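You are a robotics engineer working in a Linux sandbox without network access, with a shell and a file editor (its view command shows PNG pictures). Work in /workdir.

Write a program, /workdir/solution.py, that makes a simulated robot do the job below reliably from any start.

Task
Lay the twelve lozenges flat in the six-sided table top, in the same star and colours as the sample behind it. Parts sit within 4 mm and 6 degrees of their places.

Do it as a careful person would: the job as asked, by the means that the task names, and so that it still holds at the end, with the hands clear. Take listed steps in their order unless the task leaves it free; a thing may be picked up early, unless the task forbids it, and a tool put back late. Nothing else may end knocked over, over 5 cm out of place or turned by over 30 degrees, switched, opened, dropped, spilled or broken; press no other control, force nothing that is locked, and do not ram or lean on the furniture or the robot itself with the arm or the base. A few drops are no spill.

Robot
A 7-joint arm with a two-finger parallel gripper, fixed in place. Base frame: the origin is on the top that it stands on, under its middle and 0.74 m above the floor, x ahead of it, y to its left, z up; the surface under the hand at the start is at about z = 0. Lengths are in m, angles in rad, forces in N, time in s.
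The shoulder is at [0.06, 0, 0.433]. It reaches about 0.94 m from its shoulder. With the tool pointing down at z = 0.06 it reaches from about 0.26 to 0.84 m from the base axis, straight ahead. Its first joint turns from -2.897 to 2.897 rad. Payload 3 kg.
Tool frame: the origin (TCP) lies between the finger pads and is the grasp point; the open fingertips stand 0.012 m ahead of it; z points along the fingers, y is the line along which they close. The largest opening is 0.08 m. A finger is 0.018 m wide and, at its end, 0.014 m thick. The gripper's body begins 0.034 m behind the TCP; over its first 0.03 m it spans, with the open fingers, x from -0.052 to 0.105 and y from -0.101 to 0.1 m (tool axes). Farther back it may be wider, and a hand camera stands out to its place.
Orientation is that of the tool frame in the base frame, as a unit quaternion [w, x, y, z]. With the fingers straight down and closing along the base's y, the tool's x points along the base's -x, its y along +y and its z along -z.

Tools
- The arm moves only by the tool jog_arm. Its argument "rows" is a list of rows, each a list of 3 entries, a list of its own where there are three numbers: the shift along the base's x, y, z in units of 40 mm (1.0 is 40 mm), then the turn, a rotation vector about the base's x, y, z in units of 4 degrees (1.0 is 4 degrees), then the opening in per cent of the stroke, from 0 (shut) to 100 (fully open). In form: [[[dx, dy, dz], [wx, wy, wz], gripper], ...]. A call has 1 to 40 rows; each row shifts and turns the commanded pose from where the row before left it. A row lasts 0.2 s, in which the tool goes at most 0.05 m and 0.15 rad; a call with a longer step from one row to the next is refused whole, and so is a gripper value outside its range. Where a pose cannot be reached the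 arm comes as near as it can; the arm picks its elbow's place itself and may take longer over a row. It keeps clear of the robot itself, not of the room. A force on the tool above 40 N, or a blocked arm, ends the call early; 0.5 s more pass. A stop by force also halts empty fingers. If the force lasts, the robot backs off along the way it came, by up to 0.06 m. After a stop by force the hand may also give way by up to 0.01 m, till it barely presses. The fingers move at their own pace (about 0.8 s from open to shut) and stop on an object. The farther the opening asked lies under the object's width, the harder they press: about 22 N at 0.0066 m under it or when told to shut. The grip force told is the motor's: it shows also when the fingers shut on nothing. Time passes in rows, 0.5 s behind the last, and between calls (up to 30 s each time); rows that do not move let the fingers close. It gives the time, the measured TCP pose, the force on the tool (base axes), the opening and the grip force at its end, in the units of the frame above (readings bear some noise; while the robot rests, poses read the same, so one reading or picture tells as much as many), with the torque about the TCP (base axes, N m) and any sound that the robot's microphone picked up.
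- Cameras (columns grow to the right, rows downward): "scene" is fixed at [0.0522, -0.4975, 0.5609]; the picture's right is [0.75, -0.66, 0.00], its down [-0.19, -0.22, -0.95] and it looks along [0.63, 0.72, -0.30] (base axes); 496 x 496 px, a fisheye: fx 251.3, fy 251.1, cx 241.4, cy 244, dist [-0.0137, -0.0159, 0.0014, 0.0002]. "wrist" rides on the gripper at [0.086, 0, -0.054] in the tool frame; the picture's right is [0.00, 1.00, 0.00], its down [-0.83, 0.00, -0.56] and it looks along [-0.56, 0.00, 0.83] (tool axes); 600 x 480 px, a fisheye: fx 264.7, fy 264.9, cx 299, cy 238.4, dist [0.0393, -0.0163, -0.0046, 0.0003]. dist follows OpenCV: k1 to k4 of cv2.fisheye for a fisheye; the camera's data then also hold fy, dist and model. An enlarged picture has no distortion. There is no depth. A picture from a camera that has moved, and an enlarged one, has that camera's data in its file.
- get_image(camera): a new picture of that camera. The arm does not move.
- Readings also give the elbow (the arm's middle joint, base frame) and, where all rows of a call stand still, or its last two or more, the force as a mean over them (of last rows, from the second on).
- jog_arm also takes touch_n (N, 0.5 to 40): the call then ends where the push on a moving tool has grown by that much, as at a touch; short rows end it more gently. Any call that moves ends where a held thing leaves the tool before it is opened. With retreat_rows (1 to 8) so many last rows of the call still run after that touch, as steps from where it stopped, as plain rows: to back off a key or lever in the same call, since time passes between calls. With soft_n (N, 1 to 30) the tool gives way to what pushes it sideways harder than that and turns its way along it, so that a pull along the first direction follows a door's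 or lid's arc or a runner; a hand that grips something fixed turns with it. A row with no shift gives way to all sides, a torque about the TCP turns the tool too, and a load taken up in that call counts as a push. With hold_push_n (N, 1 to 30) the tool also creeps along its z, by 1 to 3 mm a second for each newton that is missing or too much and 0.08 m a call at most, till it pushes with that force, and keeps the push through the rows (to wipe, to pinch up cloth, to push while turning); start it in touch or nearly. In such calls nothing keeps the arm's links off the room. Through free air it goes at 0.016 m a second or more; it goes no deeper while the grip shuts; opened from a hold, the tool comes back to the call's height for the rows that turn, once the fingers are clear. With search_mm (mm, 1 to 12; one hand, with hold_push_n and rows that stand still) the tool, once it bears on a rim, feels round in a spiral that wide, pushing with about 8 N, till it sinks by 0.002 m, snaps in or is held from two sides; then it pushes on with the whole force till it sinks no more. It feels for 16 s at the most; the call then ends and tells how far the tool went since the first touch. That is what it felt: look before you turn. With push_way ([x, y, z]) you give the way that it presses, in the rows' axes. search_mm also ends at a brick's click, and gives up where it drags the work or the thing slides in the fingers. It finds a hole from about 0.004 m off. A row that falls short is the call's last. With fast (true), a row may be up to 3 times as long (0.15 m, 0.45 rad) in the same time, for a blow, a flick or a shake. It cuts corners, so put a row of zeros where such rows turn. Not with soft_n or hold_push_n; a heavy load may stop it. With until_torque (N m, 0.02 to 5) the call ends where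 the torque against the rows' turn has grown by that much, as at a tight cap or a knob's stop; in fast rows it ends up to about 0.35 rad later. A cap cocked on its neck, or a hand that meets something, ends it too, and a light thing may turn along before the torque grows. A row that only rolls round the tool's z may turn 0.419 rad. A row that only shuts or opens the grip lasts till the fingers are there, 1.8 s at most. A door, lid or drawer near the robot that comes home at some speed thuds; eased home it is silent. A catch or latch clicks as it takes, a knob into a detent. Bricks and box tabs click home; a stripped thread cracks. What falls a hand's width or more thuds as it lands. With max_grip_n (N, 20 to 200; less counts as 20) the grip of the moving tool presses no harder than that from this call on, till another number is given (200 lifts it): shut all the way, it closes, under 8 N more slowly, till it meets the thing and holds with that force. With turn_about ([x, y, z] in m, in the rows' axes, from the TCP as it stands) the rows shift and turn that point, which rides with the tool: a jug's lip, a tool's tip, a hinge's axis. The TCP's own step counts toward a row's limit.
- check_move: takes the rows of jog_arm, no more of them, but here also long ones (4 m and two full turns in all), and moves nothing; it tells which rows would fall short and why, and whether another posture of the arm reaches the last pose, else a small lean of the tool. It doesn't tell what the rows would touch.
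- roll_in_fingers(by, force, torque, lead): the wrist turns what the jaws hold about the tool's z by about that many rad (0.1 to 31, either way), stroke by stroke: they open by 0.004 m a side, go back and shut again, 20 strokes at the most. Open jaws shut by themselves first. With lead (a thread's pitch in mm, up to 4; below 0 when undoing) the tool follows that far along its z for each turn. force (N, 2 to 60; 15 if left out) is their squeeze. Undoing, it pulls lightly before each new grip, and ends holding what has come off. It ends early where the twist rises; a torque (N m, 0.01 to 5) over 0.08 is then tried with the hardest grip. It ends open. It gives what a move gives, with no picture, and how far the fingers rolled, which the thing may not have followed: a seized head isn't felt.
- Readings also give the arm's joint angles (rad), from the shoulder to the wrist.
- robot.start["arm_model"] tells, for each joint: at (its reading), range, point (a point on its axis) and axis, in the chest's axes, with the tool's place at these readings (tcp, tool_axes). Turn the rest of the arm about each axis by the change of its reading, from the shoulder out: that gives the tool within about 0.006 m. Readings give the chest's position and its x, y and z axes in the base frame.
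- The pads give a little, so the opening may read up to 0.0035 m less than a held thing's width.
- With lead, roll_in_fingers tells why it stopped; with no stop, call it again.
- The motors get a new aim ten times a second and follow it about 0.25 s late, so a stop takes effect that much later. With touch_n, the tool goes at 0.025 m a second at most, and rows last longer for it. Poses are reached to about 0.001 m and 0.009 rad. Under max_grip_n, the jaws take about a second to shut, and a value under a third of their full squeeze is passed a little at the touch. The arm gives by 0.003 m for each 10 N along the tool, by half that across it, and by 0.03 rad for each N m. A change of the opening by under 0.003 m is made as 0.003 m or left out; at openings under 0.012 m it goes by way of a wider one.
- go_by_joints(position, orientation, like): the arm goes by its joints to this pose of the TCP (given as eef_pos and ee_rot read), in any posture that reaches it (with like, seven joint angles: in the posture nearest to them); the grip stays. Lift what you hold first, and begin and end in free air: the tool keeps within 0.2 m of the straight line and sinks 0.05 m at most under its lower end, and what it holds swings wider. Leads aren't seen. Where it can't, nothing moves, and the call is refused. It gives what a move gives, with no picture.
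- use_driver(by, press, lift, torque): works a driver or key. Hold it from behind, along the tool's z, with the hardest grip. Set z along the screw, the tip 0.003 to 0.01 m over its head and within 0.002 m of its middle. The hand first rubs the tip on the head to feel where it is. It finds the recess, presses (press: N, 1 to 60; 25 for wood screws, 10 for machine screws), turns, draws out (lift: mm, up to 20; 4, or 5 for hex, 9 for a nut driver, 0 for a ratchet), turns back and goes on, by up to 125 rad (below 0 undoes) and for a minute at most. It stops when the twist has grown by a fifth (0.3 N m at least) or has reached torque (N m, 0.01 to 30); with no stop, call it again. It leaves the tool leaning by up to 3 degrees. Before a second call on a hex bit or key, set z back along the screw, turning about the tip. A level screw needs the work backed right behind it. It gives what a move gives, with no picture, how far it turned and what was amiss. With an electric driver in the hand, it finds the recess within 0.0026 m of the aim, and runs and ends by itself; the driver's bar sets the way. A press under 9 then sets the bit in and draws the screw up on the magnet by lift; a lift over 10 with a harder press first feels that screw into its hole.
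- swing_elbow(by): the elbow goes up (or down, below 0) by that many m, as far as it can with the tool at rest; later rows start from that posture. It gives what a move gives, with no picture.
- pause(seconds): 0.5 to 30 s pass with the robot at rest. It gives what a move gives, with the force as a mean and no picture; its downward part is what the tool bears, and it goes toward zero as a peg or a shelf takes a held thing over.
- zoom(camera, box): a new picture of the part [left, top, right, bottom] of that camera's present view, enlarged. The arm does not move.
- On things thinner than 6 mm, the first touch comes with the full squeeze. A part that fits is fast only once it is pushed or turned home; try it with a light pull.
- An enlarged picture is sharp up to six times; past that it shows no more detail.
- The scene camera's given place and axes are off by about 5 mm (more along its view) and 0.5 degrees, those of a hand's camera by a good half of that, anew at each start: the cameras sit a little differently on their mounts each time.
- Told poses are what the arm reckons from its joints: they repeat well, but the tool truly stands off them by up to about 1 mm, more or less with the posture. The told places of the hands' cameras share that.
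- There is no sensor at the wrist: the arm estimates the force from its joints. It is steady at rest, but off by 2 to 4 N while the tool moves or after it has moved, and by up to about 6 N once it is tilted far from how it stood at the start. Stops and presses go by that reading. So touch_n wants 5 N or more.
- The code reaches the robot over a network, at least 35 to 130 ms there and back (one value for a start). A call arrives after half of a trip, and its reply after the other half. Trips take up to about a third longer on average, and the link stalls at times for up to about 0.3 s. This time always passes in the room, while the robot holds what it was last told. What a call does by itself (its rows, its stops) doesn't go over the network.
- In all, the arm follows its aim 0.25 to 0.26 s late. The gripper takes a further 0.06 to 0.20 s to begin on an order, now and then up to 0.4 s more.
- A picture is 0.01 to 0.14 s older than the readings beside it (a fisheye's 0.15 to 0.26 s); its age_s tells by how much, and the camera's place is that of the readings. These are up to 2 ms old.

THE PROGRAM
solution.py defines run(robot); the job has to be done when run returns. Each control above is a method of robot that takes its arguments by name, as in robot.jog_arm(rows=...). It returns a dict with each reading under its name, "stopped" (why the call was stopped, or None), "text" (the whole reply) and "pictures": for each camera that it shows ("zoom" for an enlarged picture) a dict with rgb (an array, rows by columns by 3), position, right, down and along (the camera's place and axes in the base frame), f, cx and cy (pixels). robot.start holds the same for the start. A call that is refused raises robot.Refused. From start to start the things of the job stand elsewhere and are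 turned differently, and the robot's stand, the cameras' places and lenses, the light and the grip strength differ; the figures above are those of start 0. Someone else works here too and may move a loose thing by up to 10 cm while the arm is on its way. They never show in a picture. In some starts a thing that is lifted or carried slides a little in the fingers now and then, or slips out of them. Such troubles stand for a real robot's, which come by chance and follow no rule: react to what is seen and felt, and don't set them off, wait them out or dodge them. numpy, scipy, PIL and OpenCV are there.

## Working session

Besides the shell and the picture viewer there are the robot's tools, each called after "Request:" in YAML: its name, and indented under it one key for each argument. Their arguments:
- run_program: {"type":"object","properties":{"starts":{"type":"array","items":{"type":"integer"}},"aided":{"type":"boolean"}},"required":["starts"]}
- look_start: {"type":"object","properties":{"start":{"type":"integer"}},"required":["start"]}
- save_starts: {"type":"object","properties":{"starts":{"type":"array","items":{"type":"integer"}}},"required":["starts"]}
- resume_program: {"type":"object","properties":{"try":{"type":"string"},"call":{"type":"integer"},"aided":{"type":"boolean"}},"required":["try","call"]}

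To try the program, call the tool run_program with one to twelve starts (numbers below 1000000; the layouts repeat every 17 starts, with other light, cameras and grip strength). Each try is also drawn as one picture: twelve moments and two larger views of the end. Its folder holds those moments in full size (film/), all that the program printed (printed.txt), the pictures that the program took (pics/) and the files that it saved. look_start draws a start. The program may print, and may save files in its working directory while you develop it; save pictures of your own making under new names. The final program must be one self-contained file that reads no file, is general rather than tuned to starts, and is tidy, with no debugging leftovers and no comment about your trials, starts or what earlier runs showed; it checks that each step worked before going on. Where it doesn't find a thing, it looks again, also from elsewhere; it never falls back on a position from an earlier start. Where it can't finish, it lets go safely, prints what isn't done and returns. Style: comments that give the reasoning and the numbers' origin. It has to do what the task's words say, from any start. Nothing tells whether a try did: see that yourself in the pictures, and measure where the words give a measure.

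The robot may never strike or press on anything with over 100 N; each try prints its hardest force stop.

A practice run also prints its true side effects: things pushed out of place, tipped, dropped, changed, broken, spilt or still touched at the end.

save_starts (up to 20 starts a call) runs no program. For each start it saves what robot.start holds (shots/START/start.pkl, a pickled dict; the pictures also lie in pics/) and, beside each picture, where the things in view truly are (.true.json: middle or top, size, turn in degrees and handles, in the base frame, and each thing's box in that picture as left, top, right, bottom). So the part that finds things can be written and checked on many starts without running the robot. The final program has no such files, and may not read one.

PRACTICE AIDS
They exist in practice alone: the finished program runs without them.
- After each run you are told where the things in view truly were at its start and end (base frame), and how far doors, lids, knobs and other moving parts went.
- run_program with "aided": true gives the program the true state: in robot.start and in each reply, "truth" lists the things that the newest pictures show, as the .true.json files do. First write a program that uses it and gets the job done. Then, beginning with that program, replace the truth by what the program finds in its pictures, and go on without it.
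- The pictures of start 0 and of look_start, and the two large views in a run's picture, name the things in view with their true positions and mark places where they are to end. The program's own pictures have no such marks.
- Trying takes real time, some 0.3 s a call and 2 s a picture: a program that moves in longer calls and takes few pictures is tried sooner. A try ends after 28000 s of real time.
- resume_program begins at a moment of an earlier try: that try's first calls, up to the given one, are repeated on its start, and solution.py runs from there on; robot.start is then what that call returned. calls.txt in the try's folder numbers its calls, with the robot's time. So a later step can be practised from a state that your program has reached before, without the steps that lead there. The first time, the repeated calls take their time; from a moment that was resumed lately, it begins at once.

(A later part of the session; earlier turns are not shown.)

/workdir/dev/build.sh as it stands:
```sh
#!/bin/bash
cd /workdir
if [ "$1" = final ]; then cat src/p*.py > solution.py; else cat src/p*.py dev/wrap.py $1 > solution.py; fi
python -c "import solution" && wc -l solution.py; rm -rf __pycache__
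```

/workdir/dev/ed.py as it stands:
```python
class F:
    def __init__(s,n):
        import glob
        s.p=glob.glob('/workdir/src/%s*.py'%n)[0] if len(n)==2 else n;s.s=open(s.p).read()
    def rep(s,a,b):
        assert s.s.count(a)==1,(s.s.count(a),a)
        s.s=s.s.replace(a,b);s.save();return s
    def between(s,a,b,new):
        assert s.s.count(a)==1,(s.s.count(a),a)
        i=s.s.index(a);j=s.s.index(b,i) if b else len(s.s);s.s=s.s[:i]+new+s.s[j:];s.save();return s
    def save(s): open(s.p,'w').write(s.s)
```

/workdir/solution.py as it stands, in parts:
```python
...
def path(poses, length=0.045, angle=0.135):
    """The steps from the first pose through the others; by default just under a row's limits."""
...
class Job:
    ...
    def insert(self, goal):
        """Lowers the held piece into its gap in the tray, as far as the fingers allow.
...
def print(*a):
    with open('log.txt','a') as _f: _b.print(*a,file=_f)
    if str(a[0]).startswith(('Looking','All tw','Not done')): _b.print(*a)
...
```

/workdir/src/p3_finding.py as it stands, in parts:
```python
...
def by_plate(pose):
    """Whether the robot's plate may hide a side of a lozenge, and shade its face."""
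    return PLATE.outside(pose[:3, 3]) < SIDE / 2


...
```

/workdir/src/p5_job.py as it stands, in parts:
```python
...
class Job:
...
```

View /workdir/runs/030_start6006/film.png

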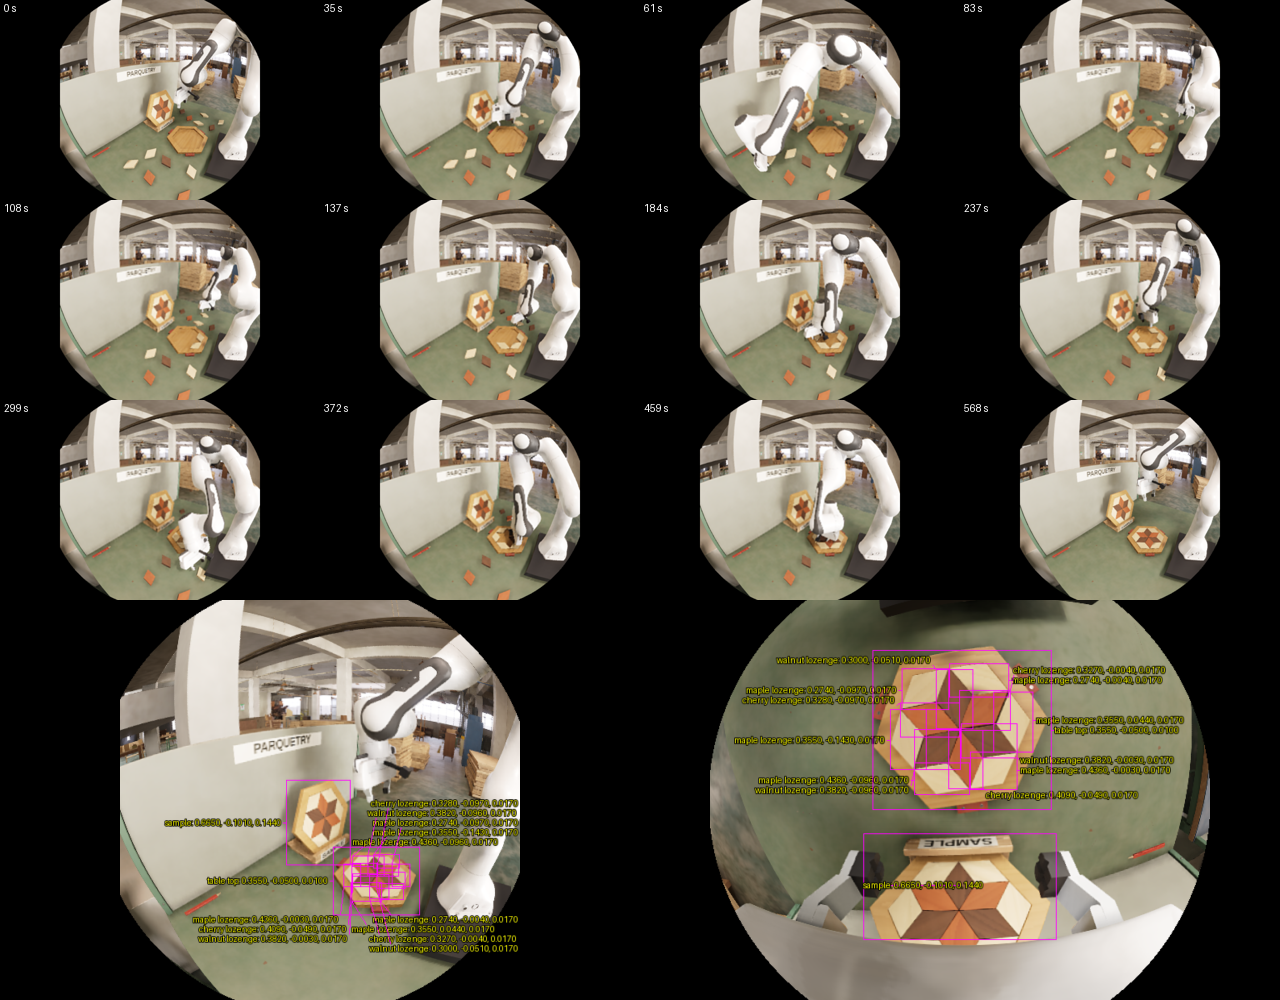

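```bash
cd /workdir; head -32 runs/030_start6006/log.txt | cut -c1-200; ls runs/030_start6006/film
```

```text
survey 0 pics 0-10 call 28 t=281 pieces 12 [6, 3, 3] kinds 000000212121 open 7 minsup 0.75 tray [354.1, -50.0] 0.01 mount [-1.8, -0.4, -2.8, 0.8, 0.4, 2.5] real 35
   cells 0:0.7/0.0 1:0.9/0.2 2:1.2/-0.0 3:0.4/0.3 4:1.3/0.1
take wood 0 r 0.207 az 58 roll -78 lean 7 tips [8.7, 5.0, -7.7] call 63 t=281 checks 39
     swing [-0.69, 0.13, 0.49, 2.74, -0.13, 0.53, 0.1] [-0.69, 0.13, 0.49, 2.74, -0.13, 0.53, 0.09]
    recheck #11 [-0.8, 0.8, -0.0] yaw 0.3 sup [[0.0, 0.75]]   j [0.77, 0.63, 2.85]
    held #12 w 52.2 change [-0.4, 0.1, 0.8] [-0.0, -0.5, 0.0] sup [[1.0, 1.0]] tilt 0.5  
  lay cell 4 off 155.9 room 8.5 call 72
     swing [-0.59, 0.78, 0.63, 2.85, -0.72, 0.32, 1.13] [0.3, 0.48, 0.32, 2.82, 0.98, 0.43, -0.06]
    held #13 w 52.2 change [0.1, -0.1, -0.1] [0.1, 0.3, -0.1] sup [[1.0, 1.0]] tilt 0.3  
      release miss [0.0, -0.0, -0.5, 0.3, 2.5, -3.5] z 19.2
    recheck #14 [0.1, -0.6, 0.0] yaw 0.3 sup [[1.0, 1.0]]   j [0.75, -0.41, 2.12]
take wood 0 r 0.406 az -48 roll -42 lean -0 tips [0.0, 0.0, -10.0] call 83 t=322 checks 43
     swing [-0.33, 0.75, -0.41, 2.12, 0.19, 0.96, -0.36] [-0.41, 0.73, -0.33, 2.12, 0.12, 0.96, -0.31]
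    recheck #15 [0.5, 0.9, -0.1] yaw -0.0 sup [[1.0, 1.0]]   j [0.57, -0.08, 2.53]
    held #16 w 52.0 change [-1.0, -0.1, 1.9] [-0.0, -0.4, -0.1] sup [[1.0, 1.0]] tilt 0.6  
  lay cell 5 off 0.0 room 1.3 call 92
    held #17 w 52.0 change [-0.4, 0.1, 0.1] [-0.0, 0.4, 0.1] sup [[1.0, 1.0]] tilt 0.2  anchor [-0.2, -0.2, 1.4, -0.7, 0.4, 1.9]
    held #18 w 52.0 change [0.2, -0.1, 0.1] [0.0, -0.1, 0.1] sup [[0.8, 0.95]] tilt 0.3  anchor [-0.3, -0.4, 1.4, -1.7, 0.4, 0.9]
      release miss [0.1, 0.4, -0.3, 1.7, -2.8, -3.7] z 32.3
    recheck #19 [0.1, 0.9, 0.1] yaw 0.5 sup [[1.0, 1.0]]  anchor [-0.4, 0.0, 1.7, 0.1, -0.2, 1.2] j [0.53, 0.01, 2.65]
take wood 1 r 0.325 az -62 roll -10 lean 6 tips [0.0, 0.0, -9.1] call 105 t=348 checks 47
    recheck #20 [-0.1, 0.3, -0.0] yaw -0.5 sup [[1.0, 1.0]]   j [0.48, 0.04, 2.73]
    held #21 w 52.0 change [-1.6, 0.0, 1.4] [0.1, 0.5, -0.2] sup [[0.8, 0.95]] tilt 0.8  
  lay cell 9 off 0.0 room 2.6 call 113
    held #22 w 52.0 change [0.1, -0.0, 0.2] [-0.0, -0.4, -0.0] sup [[0.8, 0.95]] tilt 0.3  anchor [-0.6, 0.0, 1.4, -0.8, 0.3, 0.8]
    held #23 w 52.0 change [0.2, 0.1, -0.1] [-0.0, -0.2, -0.1] sup [[1.0, 1.0]] tilt 0.1  anchor [-0.7, -0.2, 1.4, -2.3, 1.9, -1.1]
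      release miss [-0.0, 0.0, -0.3, 0.8, -1.3, -1.2] z 38.4
    recheck #24 [-0.5, 0.1, 0.0] yaw -0.6 sup [[0.8, 0.95]]  anchor [-0.6, -0.3, 1.4, -1.5, 0.4, -0.3] j [0.49, -0.01, 2.98]
take wood 2 r 0.503 az -38 roll -26 lean -0 tips [0.0, 0.0, -10.0] call 127 t=374 checks 52
    recheck #25 [0.5, 0.5, -0.0] yaw 0.6 sup [[1.0, 1.0]]   j [0.68, -0.26, 2.26]
    held #26 w 52.0 change [-0.3, -0.1, 0.8] [0.0, 0.6, -0.2] sup [[1.0, 1.0]] tilt 0.7  
  lay cell 8 off 0.0 room 0.9 call 135
00_0s.png
01_35s.png
02_61s.png
03_83s.png
04_108s.png
05_137s.png
06_184s.png
07_237s.png
08_299s.png
09_372s.png
10_459s.png
11_568s.png
```

```bash
cd /workdir; cat > /tmp/v/force.py <<'E'

_transfer=Job.transfer
def _t(self,pieces,goals,choice):
    return _transfer(self,[p for p in pieces if not by_plate(p.pose)],goals,choice)
Job.transfer=_t
E
dev/build.sh /tmp/v/force.py
```

```text
1690 solution.py
```

Request:
resume_program:
  try: "029_start6006"
  call: 193

```text
start 6006: the program ran to its end; ended at 600 s after 261 calls; force stops 0; side effects: none; picture: runs/031_start6006/film.png
truly, at the start (base frame, m): maple lozenge middle [0.214, 0.195, 0.009], turned -49.0 degrees; maple lozenge middle [0.35, -0.281, 0.009], turned 7.0 degrees; maple lozenge middle [0.524, 0.356, 0.009], turned -101.0 degrees; maple lozenge middle [0.138, -0.424, 0.009], turned -122.0 degrees; maple lozenge middle [0.492, 0.213, 0.009], turned -93.0 degrees; maple lozenge middle [0.338, -0.454, 0.009], turned -9.0 degrees; walnut lozenge middle [0.38, 0.204, 0.009], turned -28.0 degrees; cherry lozenge middle [0.454, -0.312, 0.009], turned -93.0 degrees; walnut lozenge middle [0.214, -0.286, 0.009], turned -102.0 degrees; cherry lozenge middle [0.385, 0.352, 0.009],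 turned -41.0 degrees; walnut lozenge middle [0.569, -0.389, 0.009], turned -85.0 degrees; cherry lozenge middle [0.172, 0.355, 0.009], turned -97.0 degrees; sample middle [0.665, -0.101, 0.144], turned -97.0 degrees; table top middle [0.355, -0.05, 0.01], turned -90.0 degrees
truly, at the end (base frame, m): maple lozenge middle [0.436, -0.097, 0.017], turned 60.0 degrees; maple lozenge middle [0.356, -0.144, 0.017], turned 0.0 degrees; maple lozenge middle [0.274, -0.004, 0.017], turned -120.0 degrees; maple lozenge middle [0.274, -0.097, 0.017], turned -60.0 degrees; maple lozenge middle [0.436, -0.003, 0.017], turned -60.0 degrees; maple lozenge middle [0.355, 0.043, 0.017], turned 0.0 degrees; walnut lozenge middle [0.382, -0.096, 0.017], turned -59.0 degrees; cherry lozenge middle [0.328, -0.003, 0.017], turned -60.0 degrees; walnut lozenge middle [0.301, -0.051, 0.017], turned 0.0 degrees; cherry lozenge middle [0.408, -0.049, 0.017], turned -180.0 degrees; walnut lozenge middle [0.381, -0.003, 0.017], turned -120.0 degrees; cherry lozenge middle [0.328, -0.098, 0.017], turned -120.0 degrees; table top middle [0.355, -0.05, 0.01], turned -90.0 degrees; sample middle [0.665, -0.101, 0.144], turned -97.0 degrees
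Looking again: a lozenge could not be gripped and was drawn into the open.
All twelve lozenges lie in their places.
```

```bash
cd /workdir; head -20 runs/031_start6006/log.txt | cut -c1-200; export OMP_NUM_THREADS=1 OPENBLAS_NUM_THREADS=1; dev/build.sh final; awk 'length>100' solution.py; grep -niE "start [0-9]|trial|earlier run|debug|TODO|open\(|pickle|truth" solution.py; python -m pyflakes solution.py 2>&1 | head
```

```text
survey 0 pics 0-10 call 28 t=281 pieces 12 [6, 3, 3] kinds 000000212121 open 7 minsup 0.75 tray [353.8, -50.0] 0.05 mount [-1.5, -0.5, -1.6, 1.3, 0.1, 1.3] real 35
   cells 0:0.7/0.0 1:0.9/0.2 2:1.2/-0.0 3:0.4/0.2 4:1.3/0.2
     swing [-0.69, 0.13, 0.49, 2.74, -0.12, 0.54, 0.09] [-0.69, 0.13, 0.49, 2.74, -0.12, 0.54, 0.09]
     [call 36] stop: row 22: the force on the tool changed by as much  [0.1694, 0.1608, 0.0321] [-0.6, 0.2, -2.1] 0.0 [-0.2, 0.82, 0.44, 2.79, -0.72, 0.3, 0.98]
      pressed: wanted [50.6, 0.5] went [50.7, 1.2, 0.0] force [-3.8, -0.8, 9.4]
push draw_out [152.8, 181.9, 17.0] checks 4 call 38 ([170.0, 161.3, 32.0], [-56.0, 20.0, 30.0])
Looking again: a lozenge could not be gripped and was drawn into the open.
     swing [-0.18, 0.36, 0.76, 2.66, -0.57, 0.54, 0.41] [-0.05, 0.32, 0.65, 2.67, -0.46, 0.5, 0.33]
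survey 0 pics 11-21 call 69 t=350 pieces 12 [6, 3, 3] kinds 000000212121 open 7 minsup 0.97 tray [354.4, -50.0] 0.01 mount [-1.0, -0.9, -2.6, -0.1, -1.4, 2.2] real 31
   cells 0:0.8/0.1 1:1.0/0.3 2:1.1/-0.0 3:0.3/0.2 4:1.2/0.1
take wood 0 r 0.234 az 52 roll 109 lean 4 tips [0.0, 0.0, -8.1] call 75 t=350 checks 20
     swing [-0.94, 0.16, 0.71, 2.74, -0.22, 0.54, 0.15] [-0.94, 0.16, 0.71, 2.74, -0.22, 0.54, 0.15]
    recheck #22 [1.1, 0.0, -0.1] yaw -0.2 sup [[0.8, 0.95]]   j [0.7, 0.55, 2.78]
    held #23 w 52.0 change [-0.7, -0.1, 1.4] [0.1, 0.4, -0.1] sup [[1.0, 1.0]] tilt 0.7  
  lay cell 5 off 0.0 room 1.4 call 84
     swing [-0.35, 0.7, 0.55, 2.77, -1.81, 0.26, -0.83] [0.02, 0.61, 0.28, 2.73, -1.87, 0.04, -0.66]
    held #24 w 52.0 change [0.1, 0.0, -0.1] [-0.0, -0.3, -0.0] sup [[1.0, 1.0]] tilt 0.4  anchor [0.3, 0.2, 1.6, 0.6, 0.0, 1.0]
    held #25 w 52.0 change [0.1, 0.0, -0.0] [0.0, -0.1, -0.0] sup [[1.0, 1.0]] tilt 0.4  anchor [-0.1, 0.3, 1.2, 1.7, -0.6, -0.7]
      release miss [-0.1, 0.4, 0.2, 0.8, 5.4, 1.9] z 34.7
    recheck #26 [-0.7, 0.2, 0.1] yaw -0.5 sup [[1.0, 1.0]]  anchor [-0.1, 0.1, 1.3, 1.2, -1.6, 0.9] j [0.59, -0.43, 2.65]
1557 solution.py
python3.13: No module named pyflakes
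```

```bash
cd /workdir; ls src; head -30 solution.py; cat > /tmp/v/unused.py <<'E'
import ast,re,collections
s=open('/workdir/solution.py').read();t=ast.parse(s)
names=[n.name for n in ast.walk(t) if isinstance(n,(ast.FunctionDef,ast.ClassDef))]
for n in t.body:
    if isinstance(n,ast.Assign):
        names+=[x.id for g in n.targets for x in ast.walk(g) if isinstance(x,ast.Name)]
    if isinstance(n,(ast.Import,ast.ImportFrom)): names+=[a.asname or a.name for a in n.names]
print([n for n in names if len(re.findall(r'\b%s\b'%re.escape(n),s))<2])
E
python /tmp/v/unused.py
```

```text
p1_geometry.py
p2_vision.py
p3_finding.py
p4_arm.py
p5_job.py
import itertools
from dataclasses import dataclass

import cv2
import numpy as np
from scipy.cluster.hierarchy import fclusterdata
from scipy.ndimage import gaussian_filter1d, maximum_filter
from scipy.optimize import linear_sum_assignment
from scipy.spatial.transform import Rotation

# ---------------------------------------------------------------- sizes (m, rad)

# A lozenge is a prism on a 60 degree rhombus. Its frame lies in the middle of its top face,
# with x along the long diagonal.
SIDE, THICK = 0.061, 0.017
FLATS = SIDE * np.sin(np.pi / 3)        # between two parallel sides; also half the long diagonal

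# The table top is a hexagonal tray. Its frame lies in its middle at the height of the rim,
# with x toward the side that faces the sample. Widths are from the middle to a side.
TRAY_OUTER, TRAY_INNER = 0.1385, 0.108
RIM_Z, FLOOR_Z = 0.020, 0.008
LAID_Z = FLOOR_Z + THICK                # top face of a lozenge that lies in the tray

# Laid edge to edge, the pattern is 2.3 mm narrower all round than the tray. The cells' middles
# are set so far out that the corners meet the rim and each joint is 1.3 mm wide.
CORNER_RADIUS, STAR_RADIUS = 1.5 * SIDE + 0.0026, FLATS + 0.0013

# The sample leans back on a stand; this is the height of its pattern's middle.
SAMPLE_Z, SAMPLE_LEAN = 0.1535, np.radians(14.5)

['run']
```

```bash
cd /workdir; export OMP_NUM_THREADS=1 OPENBLAS_NUM_THREADS=1; cat > /tmp/v/e.py <<'E'
import sys; sys.path.insert(0,'/workdir/dev')
from ed import F
f=F('p1')
f.rep('''import itertools
from dataclasses''','''"""Lays twelve lozenges in a six-sided table top, in the star and the woods of the sample.

The hand camera does all the seeing. A sweep over the bench finds the table top (the "tray"), the
sample and the pieces by fitting their outlines to edges, and the tray's rim calibrates the camera.
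The pieces are then laid one by one, corners first. Each is measured before the grip, in the
fingers, and where it was laid. If one of these checks fails, everything is surveyed anew and
whatever lies wrong is put right. The job ends when a fresh survey finds every place filled.
"""
import itertools
from dataclasses''')
f.rep('''# A lozenge is a prism on''','''# The sizes are the parts' own, as measured in calibrated pictures. Their places are not assumed.

# A lozenge is a prism on''')
f=F('p5')
f.rep('''            except Setback as setback:''','''            except (Setback, self.arm.robot.Refused) as setback:''')
E
python /tmp/v/e.py; dev/build.sh final; awk 'length>100' solution.py; md5sum solution.py; cp solution.py /tmp/v/final_v1.py
```

```text
1567 solution.py
864a5653ef8f84c085be56d5135517d6  solution.py
```

Request:
run_program:
  starts: [24,25,26,27,28,29,30,32,33,69,70,71]

```text
start 24: the program ran to its end; ended at 401 s after 321 calls; force stops 0; side effects: none; picture: runs/032_start24/film.png
truly, at the start (base frame, m): maple lozenge middle [0.23, 0.239, 0.009], turned -61.0 degrees; maple lozenge middle [0.35, -0.25, 0.009], turned -25.0 degrees; maple lozenge middle [0.522, 0.415, 0.009], turned -144.0 degrees; maple lozenge middle [0.172, -0.397, 0.009], turned -77.0 degrees; maple lozenge middle [0.46, 0.251, 0.009], turned -115.0 degrees; maple lozenge middle [0.326, -0.409, 0.009], turned 26.0 degrees; walnut lozenge middle [0.35, 0.25, 0.009], turned -25.0 degrees; cherry lozenge middle [0.462, -0.236, 0.009], turned -95.0 degrees; walnut lozenge middle [0.202, -0.241, 0.009], turned -78.0 degrees; cherry lozenge middle [0.369, 0.433, 0.009], turned -20.0 degrees; walnut lozenge middle [0.551, -0.249, 0.009], turned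 -84.0 degrees; cherry lozenge middle [0.145, 0.396, 0.009], turned -135.0 degrees
truly, at the end (base frame, m): maple lozenge middle [0.436, -0.046, 0.017], turned -120.0 degrees; maple lozenge middle [0.274, 0.047, 0.017], turned 60.0 degrees; maple lozenge middle [0.273, -0.047, 0.017], turned 120.0 degrees; maple lozenge middle [0.354, 0.094, 0.017], turned 0.0 degrees; maple lozenge middle [0.354, -0.093, 0.017], turned 180.0 degrees; maple lozenge middle [0.435, 0.047, 0.017], turned 120.0 degrees; walnut lozenge middle [0.381, 0.047, 0.017], turned -120.0 degrees; cherry lozenge middle [0.327, 0.047, 0.017], turned -61.0 degrees; walnut lozenge middle [0.3, 0.0, 0.017], turned 0.0 degrees; cherry lozenge middle [0.408, 0.001, 0.017], turned 0.0 degrees; walnut lozenge middle [0.38, -0.044, 0.017], turned -60.0 degrees; cherry lozenge middle [0.327, -0.046, 0.017], turned 60.0 degrees; sample middle [0.644, 0.061, 0.144], turned -91.0 degrees; table top middle [0.354, 0.0, 0.01], turned -90.0 degrees
All twelve lozenges lie in their places.

start 25: the program ran to its end; ended at 539 s after 415 calls; force stops 0; side effects: none; picture: runs/032_start25/film.png
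truly, at the start (base frame, m): maple lozenge middle [0.241, 0.349, 0.009], turned -75.0 degrees; maple lozenge middle [0.351, -0.148, 0.009], turned -18.0 degrees; maple lozenge middle [0.584, 0.475, 0.009], turned 161.0 degrees; maple lozenge middle [0.208, -0.318, 0.009], turned -130.0 degrees; maple lozenge middle [0.508, 0.342, 0.009], turned -113.0 degrees; maple lozenge middle [0.344, -0.256, 0.009], turned 5.0 degrees; walnut lozenge middle [0.358, 0.349, 0.009], turned -30.0 degrees; cherry lozenge middle [0.455, -0.17, 0.009], turned -93.0 degrees; walnut lozenge middle [0.191, -0.163, 0.009], turned -77.0 degrees; cherry lozenge middle [0.403, 0.507, 0.009], turned -66.0 degrees; walnut lozenge middle [0.449, -0.313, 0.009], turned -89.0 degrees; cherry lozenge middle [0.239, 0.492, 0.009], turned -121.0 degrees; sample middle [0.629, 0.035, 0.144], turned -99.0 degrees; table top middle [0.355, 0.1, 0.01], turned -90.0 degrees
truly, at the end (base frame, m): maple lozenge middle [0.354, 0.007, 0.017], turned -180.0 degrees; maple lozenge middle [0.435, 0.147, 0.017], turned -60.0 degrees; maple lozenge middle [0.354, 0.194, 0.017], turned -180.0 degrees; maple lozenge middle [0.273, 0.053, 0.017], turned -60.0 degrees; maple lozenge middle [0.274, 0.147, 0.017], turned -120.0 degrees; maple lozenge middle [0.434, 0.053, 0.017], turned 60.0 degrees; walnut lozenge middle [0.381, 0.054, 0.017], turned -60.0 degrees; cherry lozenge middle [0.408, 0.101, 0.017], turned 0.0 degrees; walnut lozenge middle [0.381, 0.147, 0.017], turned -120.0 degrees; cherry lozenge middle [0.327, 0.054, 0.017], turned -120.0 degrees; walnut lozenge middle [0.3, 0.1, 0.017], turned 0.0 degrees; cherry lozenge middle [0.328, 0.146, 0.017], turned -60.0 degrees; table top middle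 [0.354, 0.1, 0.01], turned -90.0 degrees; sample middle [0.629, 0.035, 0.144], turned -99.0 degrees
Looking again: the move was cut short.
All twelve lozenges lie in their places.

start 26: the program ran to its end; ended at 647 s after 499 calls; force stops 0; side effects: none; picture: runs/032_start26/film.png
truly, at the start (base frame, m): maple lozenge middle [0.213, 0.195, 0.009], turned -39.0 degrees; maple lozenge middle [0.344, -0.287, 0.009], turned -97.0 degrees; maple lozenge middle [0.494, 0.365, 0.009], turned -119.0 degrees; maple lozenge middle [0.125, -0.431, 0.009], turned -93.0 degrees; maple lozenge middle [0.49, 0.201, 0.009], turned -93.0 degrees; maple lozenge middle [0.3, -0.445, 0.009], turned -26.0 degrees; walnut lozenge middle [0.375, 0.182, 0.009], turned -28.0 degrees; cherry lozenge middle [0.496, -0.26, 0.009], turned 175.0 degrees; walnut lozenge middle [0.129, -0.219, 0.009], turned -93.0 degrees; cherry lozenge middle [0.365, 0.381, 0.009], turned 5.0 degrees; walnut lozenge middle [0.457, -0.405, 0.009], turned -51.0 degrees; cherry lozenge middle [0.199, 0.346, 0.009], turned -134.0 degrees
truly, at the end (base frame, m): maple lozenge middle [0.435, -0.096, 0.017], turned 60.0 degrees; maple lozenge middle [0.435, -0.003, 0.017], turned -60.0 degrees; maple lozenge middle [0.354, 0.044, 0.017], turned -180.0 degrees; maple lozenge middle [0.274, -0.096, 0.017], turned -60.0 degrees; maple lozenge middle [0.355, -0.143, 0.017], turned -180.0 degrees; maple lozenge middle [0.273, -0.003, 0.017], turned 60.0 degrees; walnut lozenge middle [0.381, -0.003, 0.017], turned -120.0 degrees; cherry lozenge middle [0.328, -0.097, 0.017], turned -120.0 degrees; walnut lozenge middle [0.381, -0.097, 0.017], turned -60.0 degrees; cherry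 lozenge middle [0.408, -0.05, 0.017], turned 0.0 degrees; walnut lozenge middle [0.3, -0.049, 0.017], turned 0.0 degrees; cherry lozenge middle [0.327, -0.003, 0.017], turned 121.0 degrees; table top middle [0.354, -0.05, 0.01], turned -90.0 degrees; sample middle [0.678, -0.123, 0.144], turned -90.0 degrees
Looking again: the move was cut short.
Looking again: the move was cut short.
Looking again: the move was cut short.
All twelve lozenges lie in their places.

start 27: the program ran to its end; ended at 558 s after 461 calls; force stops 0; side effects: none; picture: runs/032_start27/film.png
truly, at the start (base frame, m): maple lozenge middle [0.184, 0.396, 0.009], turned -80.0 degrees; maple lozenge middle [0.35, -0.1, 0.009], turned -25.0 degrees; maple lozenge middle [0.52, 0.566, 0.009], turned -113.0 degrees; maple lozenge middle [0.215, -0.26, 0.009], turned -98.0 degrees; maple lozenge middle [0.569, 0.338, 0.009], turned -125.0 degrees; maple lozenge middle [0.325, -0.257, 0.009], turned -3.0 degrees; walnut lozenge middle [0.341, 0.389, 0.009], turned -6.0 degrees; cherry lozenge middle [0.48, -0.091, 0.009], turned -82.0 degrees; walnut lozenge middle [0.193, -0.102, 0.009], turned -120.0 degrees; cherry lozenge middle [0.348, 0.497, 0.009], turned 3.0 degrees; walnut lozenge middle [0.562, -0.236, 0.009], turned -108.0 degrees; cherry lozenge middle [0.183, 0.525, 0.009], turned -92.0 degrees; sample middle [0.664, 0.035, 0.144], turned -100.0 degrees; table top middle [0.355, 0.15, 0.01], turned -90.0 degrees
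truly, at the end (base frame, m): maple lozenge middle [0.274, 0.196, 0.017], turned -120.0 degrees; maple lozenge middle [0.354, 0.057, 0.017], turned 0.0 degrees; maple lozenge middle [0.354, 0.243, 0.017], turned 180.0 degrees; maple lozenge middle [0.274, 0.103, 0.017], turned -60.0 degrees; maple lozenge middle [0.436, 0.103, 0.017], turned -120.0 degrees; maple lozenge middle [0.435, 0.195, 0.017], turned 120.0 degrees; walnut lozenge middle [0.3, 0.15, 0.017], turned 1.0 degrees; cherry lozenge middle [0.408, 0.149, 0.017], turned -180.0 degrees; walnut lozenge middle [0.382, 0.196, 0.017], turned -120.0 degrees; cherry lozenge middle [0.327, 0.197, 0.017], turned -60.0 degrees; walnut lozenge middle [0.381, 0.103, 0.017], turned -60.0 degrees; cherry lozenge middle [0.328, 0.103, 0.017], turned -121.0 degrees; table top middle [0.354, 0.15, 0.01], turned -90.0 degrees; sample middle [0.664, 0.035, 0.144], turned -100.0 degrees
Looking again: the fingers do not hold a lozenge.
Looking again: the fingers do not hold a lozenge.
All twelve lozenges lie in their places.

start 28: the program ran to its end; ended at 430 s after 372 calls; force stops 0; side effects: none; picture: runs/032_start28/film.png
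truly, at the start (base frame, m): maple lozenge middle [0.229, 0.346, 0.009], turned -61.0 degrees; maple lozenge middle [0.35, -0.15, 0.009], turned -25.0 degrees; maple lozenge middle [0.558, 0.489, 0.009], turned -145.0 degrees; maple lozenge middle [0.198, -0.306, 0.009], turned -117.0 degrees; maple lozenge middle [0.463, 0.343, 0.009], turned -92.0 degrees; maple lozenge middle [0.327, -0.302, 0.009], turned -13.0 degrees; walnut lozenge middle [0.353, 0.35, 0.009], turned -18.0 degrees; cherry lozenge middle [0.457, -0.183, 0.009], turned -92.0 degrees; walnut lozenge middle [0.196, -0.149, 0.009], turned -93.0 degrees; cherry lozenge middle [0.367, 0.48, 0.009], turned -16.0 degrees; walnut lozenge middle [0.553, -0.213, 0.009], turned -76.0 degrees; cherry lozenge middle [0.116, 0.423, 0.009], turned -96.0 degrees; sample middle [0.657, 0.207, 0.144], turned -89.0 degrees; table top middle [0.355, 0.1, 0.01], turned -90.0 degrees
truly, at the end (base frame, m): maple lozenge middle [0.435, 0.147, 0.017], turned -60.0 degrees; maple lozenge middle [0.354, 0.193, 0.017], turned 0.0 degrees; maple lozenge middle [0.354, 0.007, 0.017], turned 180.0 degrees; maple lozenge middle [0.273, 0.053, 0.017], turned -60.0 degrees; maple lozenge middle [0.435, 0.054, 0.017], turned -120.0 degrees; maple lozenge middle [0.273, 0.147, 0.017], turned 60.0 degrees; walnut lozenge middle [0.382, 0.054, 0.017], turned -60.0 degrees; cherry lozenge middle [0.327, 0.147, 0.017], turned -61.0 degrees; walnut lozenge middle [0.38, 0.147, 0.017], turned -121.0 degrees; cherry lozenge middle [0.408, 0.101, 0.017], turned 0.0 degrees; walnut lozenge middle [0.3, 0.1, 0.017], turned 0.0 degrees; cherry lozenge middle [0.326, 0.053, 0.017], turned -120.0 degrees; table top middle [0.354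, 0.1, 0.01], turned -90.0 degrees; sample middle [0.657, 0.207, 0.144], turned -89.0 degrees
All twelve lozenges lie in their places.

start 29: the program ran to its end; ended at 400 s after 343 calls; force stops 0; side effects: none; picture: runs/032_start29/film.png
truly, at the start (base frame, m): maple lozenge middle [0.164, 0.3, 0.009], turned -40.0 degrees; maple lozenge middle [0.351, -0.193, 0.009], turned -18.0 degrees; maple lozenge middle [0.451, 0.471, 0.009], turned -87.0 degrees; maple lozenge middle [0.554, 0.25, 0.009], turned -86.0 degrees; maple lozenge middle [0.307, -0.322, 0.009], turned 6.0 degrees; walnut lozenge middle [0.405, 0.327, 0.009], turned -17.0 degrees; cherry lozenge middle [0.483, -0.204, 0.009], turned -68.0 degrees; walnut lozenge middle [0.191, -0.187, 0.009], turned -89.0 degrees; cherry lozenge middle [0.35, 0.449, 0.009], turned -3.0 degrees; walnut lozenge middle [0.443, -0.368, 0.009], turned -106.0 degrees; cherry lozenge middle [0.151, 0.433, 0.009], turned -83.0 degrees; table top middle [0.355, 0.05, 0.01], turned -90.0 degrees
truly, at the end (base frame, m): maple lozenge middle [0.435, 0.097, 0.017], turned -60.0 degrees; maple lozenge middle [0.355, -0.043, 0.017], turned 0.0 degrees; maple lozenge middle [0.274, 0.096, 0.017], turned -120.0 degrees; maple lozenge middle [0.274, 0.003, 0.017], turned -60.0 degrees; maple lozenge middle [0.435, 0.004, 0.017], turned -120.0 degrees; maple lozenge middle [0.354, 0.144, 0.017], turned 0.0 degrees; walnut lozenge middle [0.3, 0.05, 0.017], turned 0.0 degrees; cherry lozenge middle [0.409, 0.051, 0.017], turned 0.0 degrees; walnut lozenge middle [0.381, 0.098, 0.017], turned -120.0 degrees; cherry lozenge middle [0.327, 0.098, 0.017], turned -60.0 degrees; walnut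 lozenge middle [0.381, 0.005, 0.017], turned -60.0 degrees; cherry lozenge middle [0.328, 0.004, 0.017], turned -120.0 degrees; table top middle [0.355, 0.05, 0.01], turned -90.0 degrees; sample middle [0.665, -0.062, 0.144], turned -99.0 degrees
All twelve lozenges lie in their places.

start 30: the program ran to its end; ended at 382 s after 326 calls; force stops 0; side effects: none; picture: runs/032_start30/film.png
truly, at the start (base frame, m): maple lozenge middle [0.235, 0.29, 0.009], turned -67.0 degrees; maple lozenge middle [0.346, -0.187, 0.009], turned 101.0 degrees; maple lozenge middle [0.539, 0.432, 0.009], turned -92.0 degrees; maple lozenge middle [0.132, -0.298, 0.009], turned -88.0 degrees; maple lozenge middle [0.493, 0.286, 0.009], turned -105.0 degrees; maple lozenge middle [0.267, -0.361, 0.009], turned -28.0 degrees; walnut lozenge middle [0.352, 0.295, 0.009], turned -16.0 degrees; cherry lozenge middle [0.472, -0.198, 0.009], turned -106.0 degrees; walnut lozenge middle [0.227, -0.189, 0.009], turned -109.0 degrees; cherry lozenge middle [0.385, 0.459, 0.009], turned 7.0 degrees; walnut lozenge middle [0.415, -0.376, 0.009], turned -119.0 degrees; cherry lozenge middle [0.275, 0.451, 0.009], turned -89.0 degrees
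truly, at the end (base frame, m): maple lozenge middle [0.435, 0.097, 0.017], turned -60.0 degrees; maple lozenge middle [0.273, 0.003, 0.017], turned 120.0 degrees; maple lozenge middle [0.434, 0.003, 0.017], turned -120.0 degrees; maple lozenge middle [0.354, 0.143, 0.017], turned 0.0 degrees; maple lozenge middle [0.353, -0.043, 0.017], turned -180.0 degrees; maple lozenge middle [0.273, 0.097, 0.017], turned 60.0 degrees; walnut lozenge middle [0.38, 0.003, 0.017], turned -60.0 degrees; cherry lozenge middle [0.408, 0.049, 0.017], turned 0.0 degrees; walnut lozenge middle [0.3, 0.05, 0.017], turned 0.0 degrees; cherry lozenge middle [0.327, 0.096, 0.017], turned -60.0 degrees; walnut lozenge middle [0.38, 0.096, 0.017], turned -120.0 degrees; cherry lozenge middle [0.326, 0.003, 0.017], turned -121.0 degrees; table top middle [0.354, 0.05, 0.01], turned -90.0 degrees; sample middle [0.659, -0.026, 0.144], turned -83.0 degrees
All twelve lozenges lie in their places.

start 32: the program ran to its end; ended at 398 s after 325 calls; force stops 0; side effects: none; picture: runs/032_start32/film.png
truly, at the start (base frame, m): maple lozenge middle [0.241, 0.297, 0.009], turned -86.0 degrees; maple lozenge middle [0.349, -0.181, 0.009], turned -18.0 degrees; maple lozenge middle [0.519, 0.436, 0.009], turned -122.0 degrees; maple lozenge middle [0.209, -0.341, 0.009], turned -123.0 degrees; maple lozenge middle [0.49, 0.296, 0.009], turned -105.0 degrees; maple lozenge middle [0.34, -0.323, 0.009], turned 2.0 degrees; walnut lozenge middle [0.365, 0.289, 0.009], turned -34.0 degrees; cherry lozenge middle [0.456, -0.197, 0.009], turned -96.0 degrees; walnut lozenge middle [0.212, -0.187, 0.009], turned -101.0 degrees; cherry lozenge middle [0.372, 0.472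, 0.009], turned -43.0 degrees; walnut lozenge middle [0.55, -0.276, 0.009], turned -78.0 degrees; cherry lozenge middle [0.173, 0.433, 0.009], turned -96.0 degrees; table top middle [0.355, 0.05, 0.01], turned -90.0 degrees; sample middle [0.619, 0.019, 0.144], turned -89.0 degrees
truly, at the end (base frame, m): maple lozenge middle [0.273, 0.097, 0.017], turned -120.0 degrees; maple lozenge middle [0.354, 0.143, 0.017], turned 0.0 degrees; maple lozenge middle [0.434, 0.004, 0.017], turned -120.0 degrees; maple lozenge middle [0.273, 0.003, 0.017], turned -60.0 degrees; maple lozenge middle [0.353, -0.043, 0.017], turned -180.0 degrees; maple lozenge middle [0.435, 0.096, 0.017], turned 120.0 degrees; walnut lozenge middle [0.38, 0.097, 0.017], turned -120.0 degrees; cherry lozenge middle [0.327, 0.097, 0.017], turned -60.0 degrees; walnut lozenge middle [0.3, 0.05, 0.017], turned 1.0 degrees; cherry lozenge middle [0.408, 0.05, 0.017], turned 180.0 degrees; walnut lozenge middle [0.38, 0.003, 0.017], turned -60.0 degrees; cherry lozenge middle [0.326, 0.003, 0.017], turned -120.0 degrees; sample middle [0.619, 0.019, 0.144], turned -89.0 degrees; table top middle [0.354, 0.05, 0.01], turned -90.0 degrees
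All twelve lozenges lie in their places.

start 33: the program ran to its end; ended at 443 s after 358 calls; force stops 0; side effects: none; picture: runs/032_start33/film.png
truly, at the start (base frame, m): maple lozenge middle [0.141, 0.319, 0.009], turned -93.0 degrees; maple lozenge middle [0.345, -0.09, 0.009], turned -85.0 degrees; maple lozenge middle [0.467, 0.568, 0.009], turned -104.0 degrees; maple lozenge middle [0.22, -0.239, 0.009], turned -88.0 degrees; maple lozenge middle [0.505, 0.39, 0.009], turned -122.0 degrees; maple lozenge middle [0.321, -0.257, 0.009], turned -90.0 degrees; walnut lozenge middle [0.343, 0.384, 0.009], turned -4.0 degrees; cherry lozenge middle [0.443, -0.12, 0.009], turned -106.0 degrees; walnut lozenge middle [0.21, -0.111, 0.009], turned -101.0 degrees; cherry lozenge middle [0.348, 0.546, 0.009], turned -9.0 degrees; walnut lozenge middle [0.457, -0.259, 0.009], turned -95.0 degrees; cherry lozenge middle [0.196, 0.564, 0.009], turned -134.0 degrees; sample middle [0.664, 0.061, 0.144], turned -94.0 degrees; table top middle [0.355, 0.15, 0.01], turned -90.0 degrees
truly, at the end (base frame, m): maple lozenge middle [0.435, 0.197, 0.017], turned 120.0 degrees; maple lozenge middle [0.354, 0.244, 0.017], turned 0.0 degrees; maple lozenge middle [0.273, 0.196, 0.017], turned -120.0 degrees; maple lozenge middle [0.273, 0.103, 0.017], turned -60.0 degrees; maple lozenge middle [0.435, 0.103, 0.017], turned -120.0 degrees; maple lozenge middle [0.353, 0.057, 0.017], turned 0.0 degrees; walnut lozenge middle [0.3, 0.15, 0.017], turned 0.0 degrees; cherry lozenge middle [0.408, 0.151, 0.017], turned 0.0 degrees; walnut lozenge middle [0.38, 0.197, 0.017], turned 60.0 degrees; cherry lozenge middle [0.326, 0.197, 0.017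], turned -60.0 degrees; walnut lozenge middle [0.38, 0.103, 0.017], turned -60.0 degrees; cherry lozenge middle [0.326, 0.104, 0.017], turned -120.0 degrees; table top middle [0.354, 0.15, 0.01], turned -90.0 degrees; sample middle [0.664, 0.061, 0.144], turned -94.0 degrees
All twelve lozenges lie in their places.

start 69: the program ran to its end; ended at 398 s after 323 calls; force stops 0; side effects: none; picture: runs/032_start69/film.png
truly, at the start (base frame, m): maple lozenge middle [0.242, 0.345, 0.009], turned -88.0 degrees; maple lozenge middle [0.35, -0.15, 0.009], turned -25.0 degrees; maple lozenge middle [0.589, 0.404, 0.009], turned -135.0 degrees; maple lozenge middle [0.244, -0.334, 0.009], turned -103.0 degrees; maple lozenge middle [0.468, 0.379, 0.009], turned -85.0 degrees; maple lozenge middle [0.35, -0.285, 0.009], turned -8.0 degrees; walnut lozenge middle [0.35, 0.35, 0.009], turned -25.0 degrees; cherry lozenge middle [0.456, -0.165, 0.009], turned -97.0 degrees; walnut lozenge middle [0.22, -0.186, 0.009], turned -95.0 degrees; cherry lozenge middle [0.359, 0.514, 0.009], turned -35.0 degrees; walnut lozenge middle [0.56, -0.193, 0.009], turned -68.0 degrees; cherry lozenge middle [0.115, 0.382, 0.009], turned -112.0 degrees; sample middle [0.648, 0.067, 0.144], turned -76.0 degrees; table top middle [0.355, 0.1, 0.01], turned -90.0 degrees
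truly, at the end (base frame, m): maple lozenge middle [0.273, 0.147, 0.017], turned -120.0 degrees; maple lozenge middle [0.355, 0.194, 0.017], turned 0.0 degrees; maple lozenge middle [0.435, 0.053, 0.017], turned -120.0 degrees; maple lozenge middle [0.274, 0.053, 0.017], turned -60.0 degrees; maple lozenge middle [0.435, 0.147, 0.017], turned -60.0 degrees; maple lozenge middle [0.354, 0.008, 0.017], turned 0.0 degrees; walnut lozenge middle [0.38, 0.147, 0.017], turned -120.0 degrees; cherry lozenge middle [0.327, 0.147, 0.017], turned -61.0 degrees; walnut lozenge middle [0.3, 0.1, 0.017], turned 0.0 degrees; cherry lozenge middle [0.408, 0.1, 0.017], turned 0.0 degrees; walnut lozenge middle [0.381, 0.053, 0.017], turned -60.0 degrees; cherry lozenge middle [0.327, 0.054, 0.017], turned -120.0 degrees; table top middle [0.354, 0.1, 0.01], turned -90.0 degrees; sample middle [0.648, 0.067, 0.144], turned -76.0 degrees
All twelve lozenges lie in their places.

start 70: the program ran to its end; ended at 438 s after 380 calls; force stops 0; side effects: none; picture: runs/032_start70/film.png
truly, at the start (base frame, m): maple lozenge middle [0.143, 0.381, 0.009], turned -74.0 degrees; maple lozenge middle [0.35, 0.0, 0.009], turned -25.0 degrees; maple lozenge middle [0.519, 0.663, 0.009], turned -119.0 degrees; maple lozenge middle [0.218, -0.172, 0.009], turned -105.0 degrees; maple lozenge middle [0.457, 0.512, 0.009], turned -105.0 degrees; maple lozenge middle [0.346, -0.108, 0.009], turned -1.0 degrees; walnut lozenge middle [0.316, 0.508, 0.009], turned -25.0 degrees; cherry lozenge middle [0.455, -0.012, 0.009], turned -93.0 degrees; walnut lozenge middle [0.204, -0.001, 0.009], turned -115.0 degrees; cherry lozenge middle [0.387, 0.672, 0.009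], turned 4.0 degrees; walnut lozenge middle [0.557, -0.032, 0.009], turned -99.0 degrees; cherry lozenge middle [0.129, 0.55, 0.009], turned -135.0 degrees; table top middle [0.355, 0.25, 0.01], turned -90.0 degrees; sample middle [0.633, 0.342, 0.144], turned -96.0 degrees
truly, at the end (base frame, m): maple lozenge middle [0.274, 0.202, 0.017], turned -60.0 degrees; maple lozenge middle [0.355, 0.156, 0.017], turned 0.0 degrees; maple lozenge middle [0.436, 0.296, 0.017], turned -60.0 degrees; maple lozenge middle [0.356, 0.342, 0.017], turned 0.0 degrees; maple lozenge middle [0.274, 0.296, 0.017], turned -120.0 degrees; maple lozenge middle [0.436, 0.203, 0.017], turned 60.0 degrees; walnut lozenge middle [0.302, 0.25, 0.017], turned 0.0 degrees; cherry lozenge middle [0.328, 0.296, 0.017], turned -59.0 degrees; walnut lozenge middle [0.383, 0.295, 0.017], turned -120.0 degrees; cherry lozenge middle [0.409, 0.249, 0.017], turned 0.0 degrees; walnut lozenge middle [0.382, 0.203, 0.017], turned -60.0 degrees; cherry lozenge middle [0.328, 0.202, 0.017], turned -120.0 degrees; table top middle [0.355, 0.249, 0.01], turned -90.0 degrees; sample middle [0.633, 0.342, 0.144], turned -96.0 degrees
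All twelve lozenges lie in their places.

start 71: the program ran to its end; ended at 398 s after 341 calls; force stops 0; side effects: none; picture: runs/032_start71/film.png
truly, at the start (base frame, m): maple lozenge middle [0.156, 0.297, 0.009], turned -79.0 degrees; maple lozenge middle [0.35, -0.2, 0.009], turned -25.0 degrees; maple lozenge middle [0.507, 0.44, 0.009], turned -112.0 degrees; maple lozenge middle [0.159, -0.342, 0.009], turned -129.0 degrees; maple lozenge middle [0.462, 0.291, 0.009], turned -110.0 degrees; maple lozenge middle [0.334, -0.341, 0.009], turned -34.0 degrees; walnut lozenge middle [0.33, 0.302, 0.009], turned -14.0 degrees; cherry lozenge middle [0.46, -0.218, 0.009], turned -91.0 degrees; walnut lozenge middle [0.203, -0.2, 0.009], turned -88.0 degrees; cherry lozenge middle [0.385, 0.469, 0.009], turned 99.0 degrees; walnut lozenge middle [0.552, -0.209, 0.009], turned -99.0 degrees; cherry lozenge middle [0.183, 0.446, 0.009], turned -130.0 degrees; table top middle [0.355, 0.05, 0.01], turned -90.0 degrees; sample middle [0.635, 0.144, 0.144], turned -90.0 degrees
truly, at the end (base frame, m): maple lozenge middle [0.435, 0.097, 0.017], turned 120.0 degrees; maple lozenge middle [0.354, 0.144, 0.017], turned 0.0 degrees; maple lozenge middle [0.273, 0.097, 0.017], turned -120.0 degrees; maple lozenge middle [0.273, 0.003, 0.017], turned -60.0 degrees; maple lozenge middle [0.354, -0.044, 0.017], turned 180.0 degrees; maple lozenge middle [0.435, 0.003, 0.017], turned 60.0 degrees; walnut lozenge middle [0.3, 0.049, 0.017], turned 0.0 degrees; cherry lozenge middle [0.407, 0.051, 0.017], turned 1.0 degrees; walnut lozenge middle [0.381, 0.097, 0.017], turned 61.0 degrees; cherry lozenge middle [0.327, 0.003, 0.017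], turned 60.0 degrees; walnut lozenge middle [0.381, 0.003, 0.017], turned -61.0 degrees; cherry lozenge middle [0.327, 0.097, 0.017], turned 120.0 degrees; sample middle [0.635, 0.144, 0.144], turned -90.0 degrees; table top middle [0.354, 0.05, 0.01], turned -90.0 degrees
All twelve lozenges lie in their places.
```

```bash
cd /workdir; md5sum solution.py; ls runs/032_start26; head -c 900 runs/032_start26/calls.txt; echo; for s in 25 26 27; do echo "== $s"; grep -niE "left the|slip|thud|out of reach|blocked|fell short" runs/032_start$s/calls.txt | cut -c1-260 | head; done
cat > /tmp/v/meas.py <<'E'
import numpy as np
# true end places as reported: tray, 6 maple, then (wood, x, y, yaw)
D={
24:((354,0),[(436,-46,-120),(274,47,60),(273,-47,120),(354,94,0),(354,-93,180),(435,47,120)],[(381,47,-120),(300,0,0),(380,-44,-60)],[(327,47,-61),(408,1,0),(327,-46,60)]),
25:((354,100),[(354,7,-180),(435,147,-60),(354,194,-180),(273,53,-60),(274,147,-120),(434,53,60)],[(381,54,-60),(381,147,-120),(300,100,0)],[(408,101,0),(327,54,-120),(328,146,-60)]),
26:((354,-50),[(435,-96,60),(435,-3,-60),(354,44,-180),(274,-96,-60),(355,-143,-180),(273,-3,60)],[(381,-3,-120),(381,-97,-60),(300,-49,0)],[(328,-97,-120),(408,-50,0),(327,-3,121)]),
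27:((354,150),[(274,196,-120),(354,57,0),(354,243,180),(274,103,-60),(436,103,-120),(435,195,120)],[(300,150,1),(382,196,-120),(381,103,-60)],[(408,149,-180),(327,197,-60),(328,103,-121)]),
28:((354,100),[(435,147,-60),(354,193,0),(354,7,180),(273,53,-60),(435,54,-120),(273,147,60)],[(382,54,-60),(380,147,-121),(300,100,0)],[(327,147,-61),(408,101,0),(326,53,-120)]),
29:((355,50),[(435,97,-60),(355,-43,0),(274,96,-120),(274,3,-60),(435,4,-120),(354,144,0)],[(300,50,0),(381,98,-120),(381,5,-60)],[(409,51,0),(327,98,-60),(328,4,-120)]),
30:((354,50),[(435,97,-60),(273,3,120),(434,3,-120),(354,143,0),(353,-43,-180),(273,97,60)],[(380,3,-60),(300,50,0),(380,96,-120)],[(408,49,0),(327,96,-60),(326,3,-121)]),
32:((354,50),[(273,97,-120),(354,143,0),(434,4,-120),(273,3,-60),(353,-43,-180),(435,96,120)],[(380,97,-120),(300,50,1),(380,3,-60)],[(327,97,-60),(408,50,180),(326,3,-120)]),
33:((354,150),[(435,197,120),(354,244,0),(273,196,-120),(273,103,-60),(435,103,-120),(353,57,0)],[(300,150,0),(380,197,60),(380,103,-60)],[(408,151,0),(326,197,-60),(326,104,-120)]),
69:((354,100),[(273,147,-120),(355,194,0),(435,53,-120),(274,53,-60),(435,147,-60),(354,8,0)],[(380,147,-120),(300,100,0),(381,53,-60)],[(327,147,-61),(408,100,0),(327,54,-120)]),
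70:((355,249),[(274,202,-60),(355,156,0),(436,296,-60),(356,342,0),(274,296,-120),(436,203,60)],[(302,250,0),(383,295,-120),(382,203,-60)],[(328,296,-59),(409,249,0),(328,202,-120)]),
71:((354,50),[(435,97,120),(354,144,0),(273,97,-120),(273,3,-60),(354,-44,180),(435,3,60)],[(300,49,0),(381,97,61),(381,3,-61)],[(407,51,1),(327,3,60),(327,97,120)])}
for s,(c,m,w,h) in D.items():
    o=[]
    for rc,rs in ((94.1,54.1),(91.5,52.8)):
        worst=ang=0
        for P,r,A,t in ((m,rc,range(30,360,60),90),(w,rs,(60,180,300),0),(h,rs,(0,120,240),0)):
            for a in A:
                g=np.array(c)+r*np.array([np.cos(np.radians(a)),np.sin(np.radians(a))])
                p=min(P,key=lambda p:np.linalg.norm(p[:2]-g));worst=max(worst,np.linalg.norm(p[:2]-g));ang=max(ang,abs((p[2]-a-t+90)%180-90))
        o.append('%.1f mm %d deg'%(worst,ang))
    print(s,'even joints:',o[0],'| edge to edge:',o[1])
E
python /tmp/v/meas.py
```

```text
864a5653ef8f84c085be56d5135517d6  solution.py
calls.txt
film
film.png
pics
printed.txt
solution.py
1 2.8 s jog_arm
2 4.0 s jog_arm
3 5.3 s jog_arm
4 5.4 s get_image
5 7.2 s jog_arm
6 7.3 s get_image
7 9.1 s jog_arm
8 9.2 s get_image
9 11.0 s jog_arm
10 11.1 s get_image
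11 13.0 s jog_arm
12 13.1 s get_image
13 14.9 s jog_arm
14 15.0 s get_image
15 23.4 s jog_arm
16 23.5 s get_image
17 23.6 s check_move
18 26.8 s jog_arm
19 26.8 s get_image
20 26.9 s check_move
21 33.5 s jog_arm
22 33.6 s get_image
23 33.7 s check_move
24 36.5 s jog_arm
25 36.6 s get_image
26 36.7 s check_move
27 39.5 s jog_arm
28 39.5 s get_image
29 49.1 s check_move
30 49.3 s check_move
31 49.4 s check_move
32 49.5 s check_move
33 52.8 s jog_arm
34 52.9 s get_image
35 53.9 s jog_arm
36 56.5 s jog_arm
37 58.4 s jog_arm
38 59.5 s jog_arm
39 59.6 s get_image
40 60.8 s swing_elbow
41 60.9 s check_move
42 65.2 s jog_arm
43 65.3 s get_image
44 68.2 s jog_arm
45 68.3 s get_image
46 69.5 s jog_arm
47 71.6 s jog_arm
48 72.8 s 
== 25
== 26
== 27
24 even joints: 3.0 mm 1 deg | edge to edge: 2.8 mm 1 deg
25 even joints: 1.5 mm 0 deg | edge to edge: 2.5 mm 0 deg
26 even joints: 1.8 mm 1 deg | edge to edge: 2.5 mm 1 deg
27 even joints: 2.1 mm 1 deg | edge to edge: 3.0 mm 1 deg
28 even joints: 1.3 mm 1 deg | edge to edge: 2.2 mm 1 deg
29 even joints: 2.1 mm 0 deg | edge to edge: 2.8 mm 0 deg
30 even joints: 1.5 mm 1 deg | edge to edge: 2.2 mm 1 deg
32 even joints: 1.8 mm 1 deg | edge to edge: 2.2 mm 1 deg
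33 even joints: 1.5 mm 0 deg | edge to edge: 2.5 mm 0 deg
69 even joints: 2.1 mm 1 deg | edge to edge: 2.7 mm 1 deg
70 even joints: 1.5 mm 1 deg | edge to edge: 2.2 mm 1 deg
71 even joints: 1.5 mm 1 deg | edge to edge: 2.5 mm 1 deg
```

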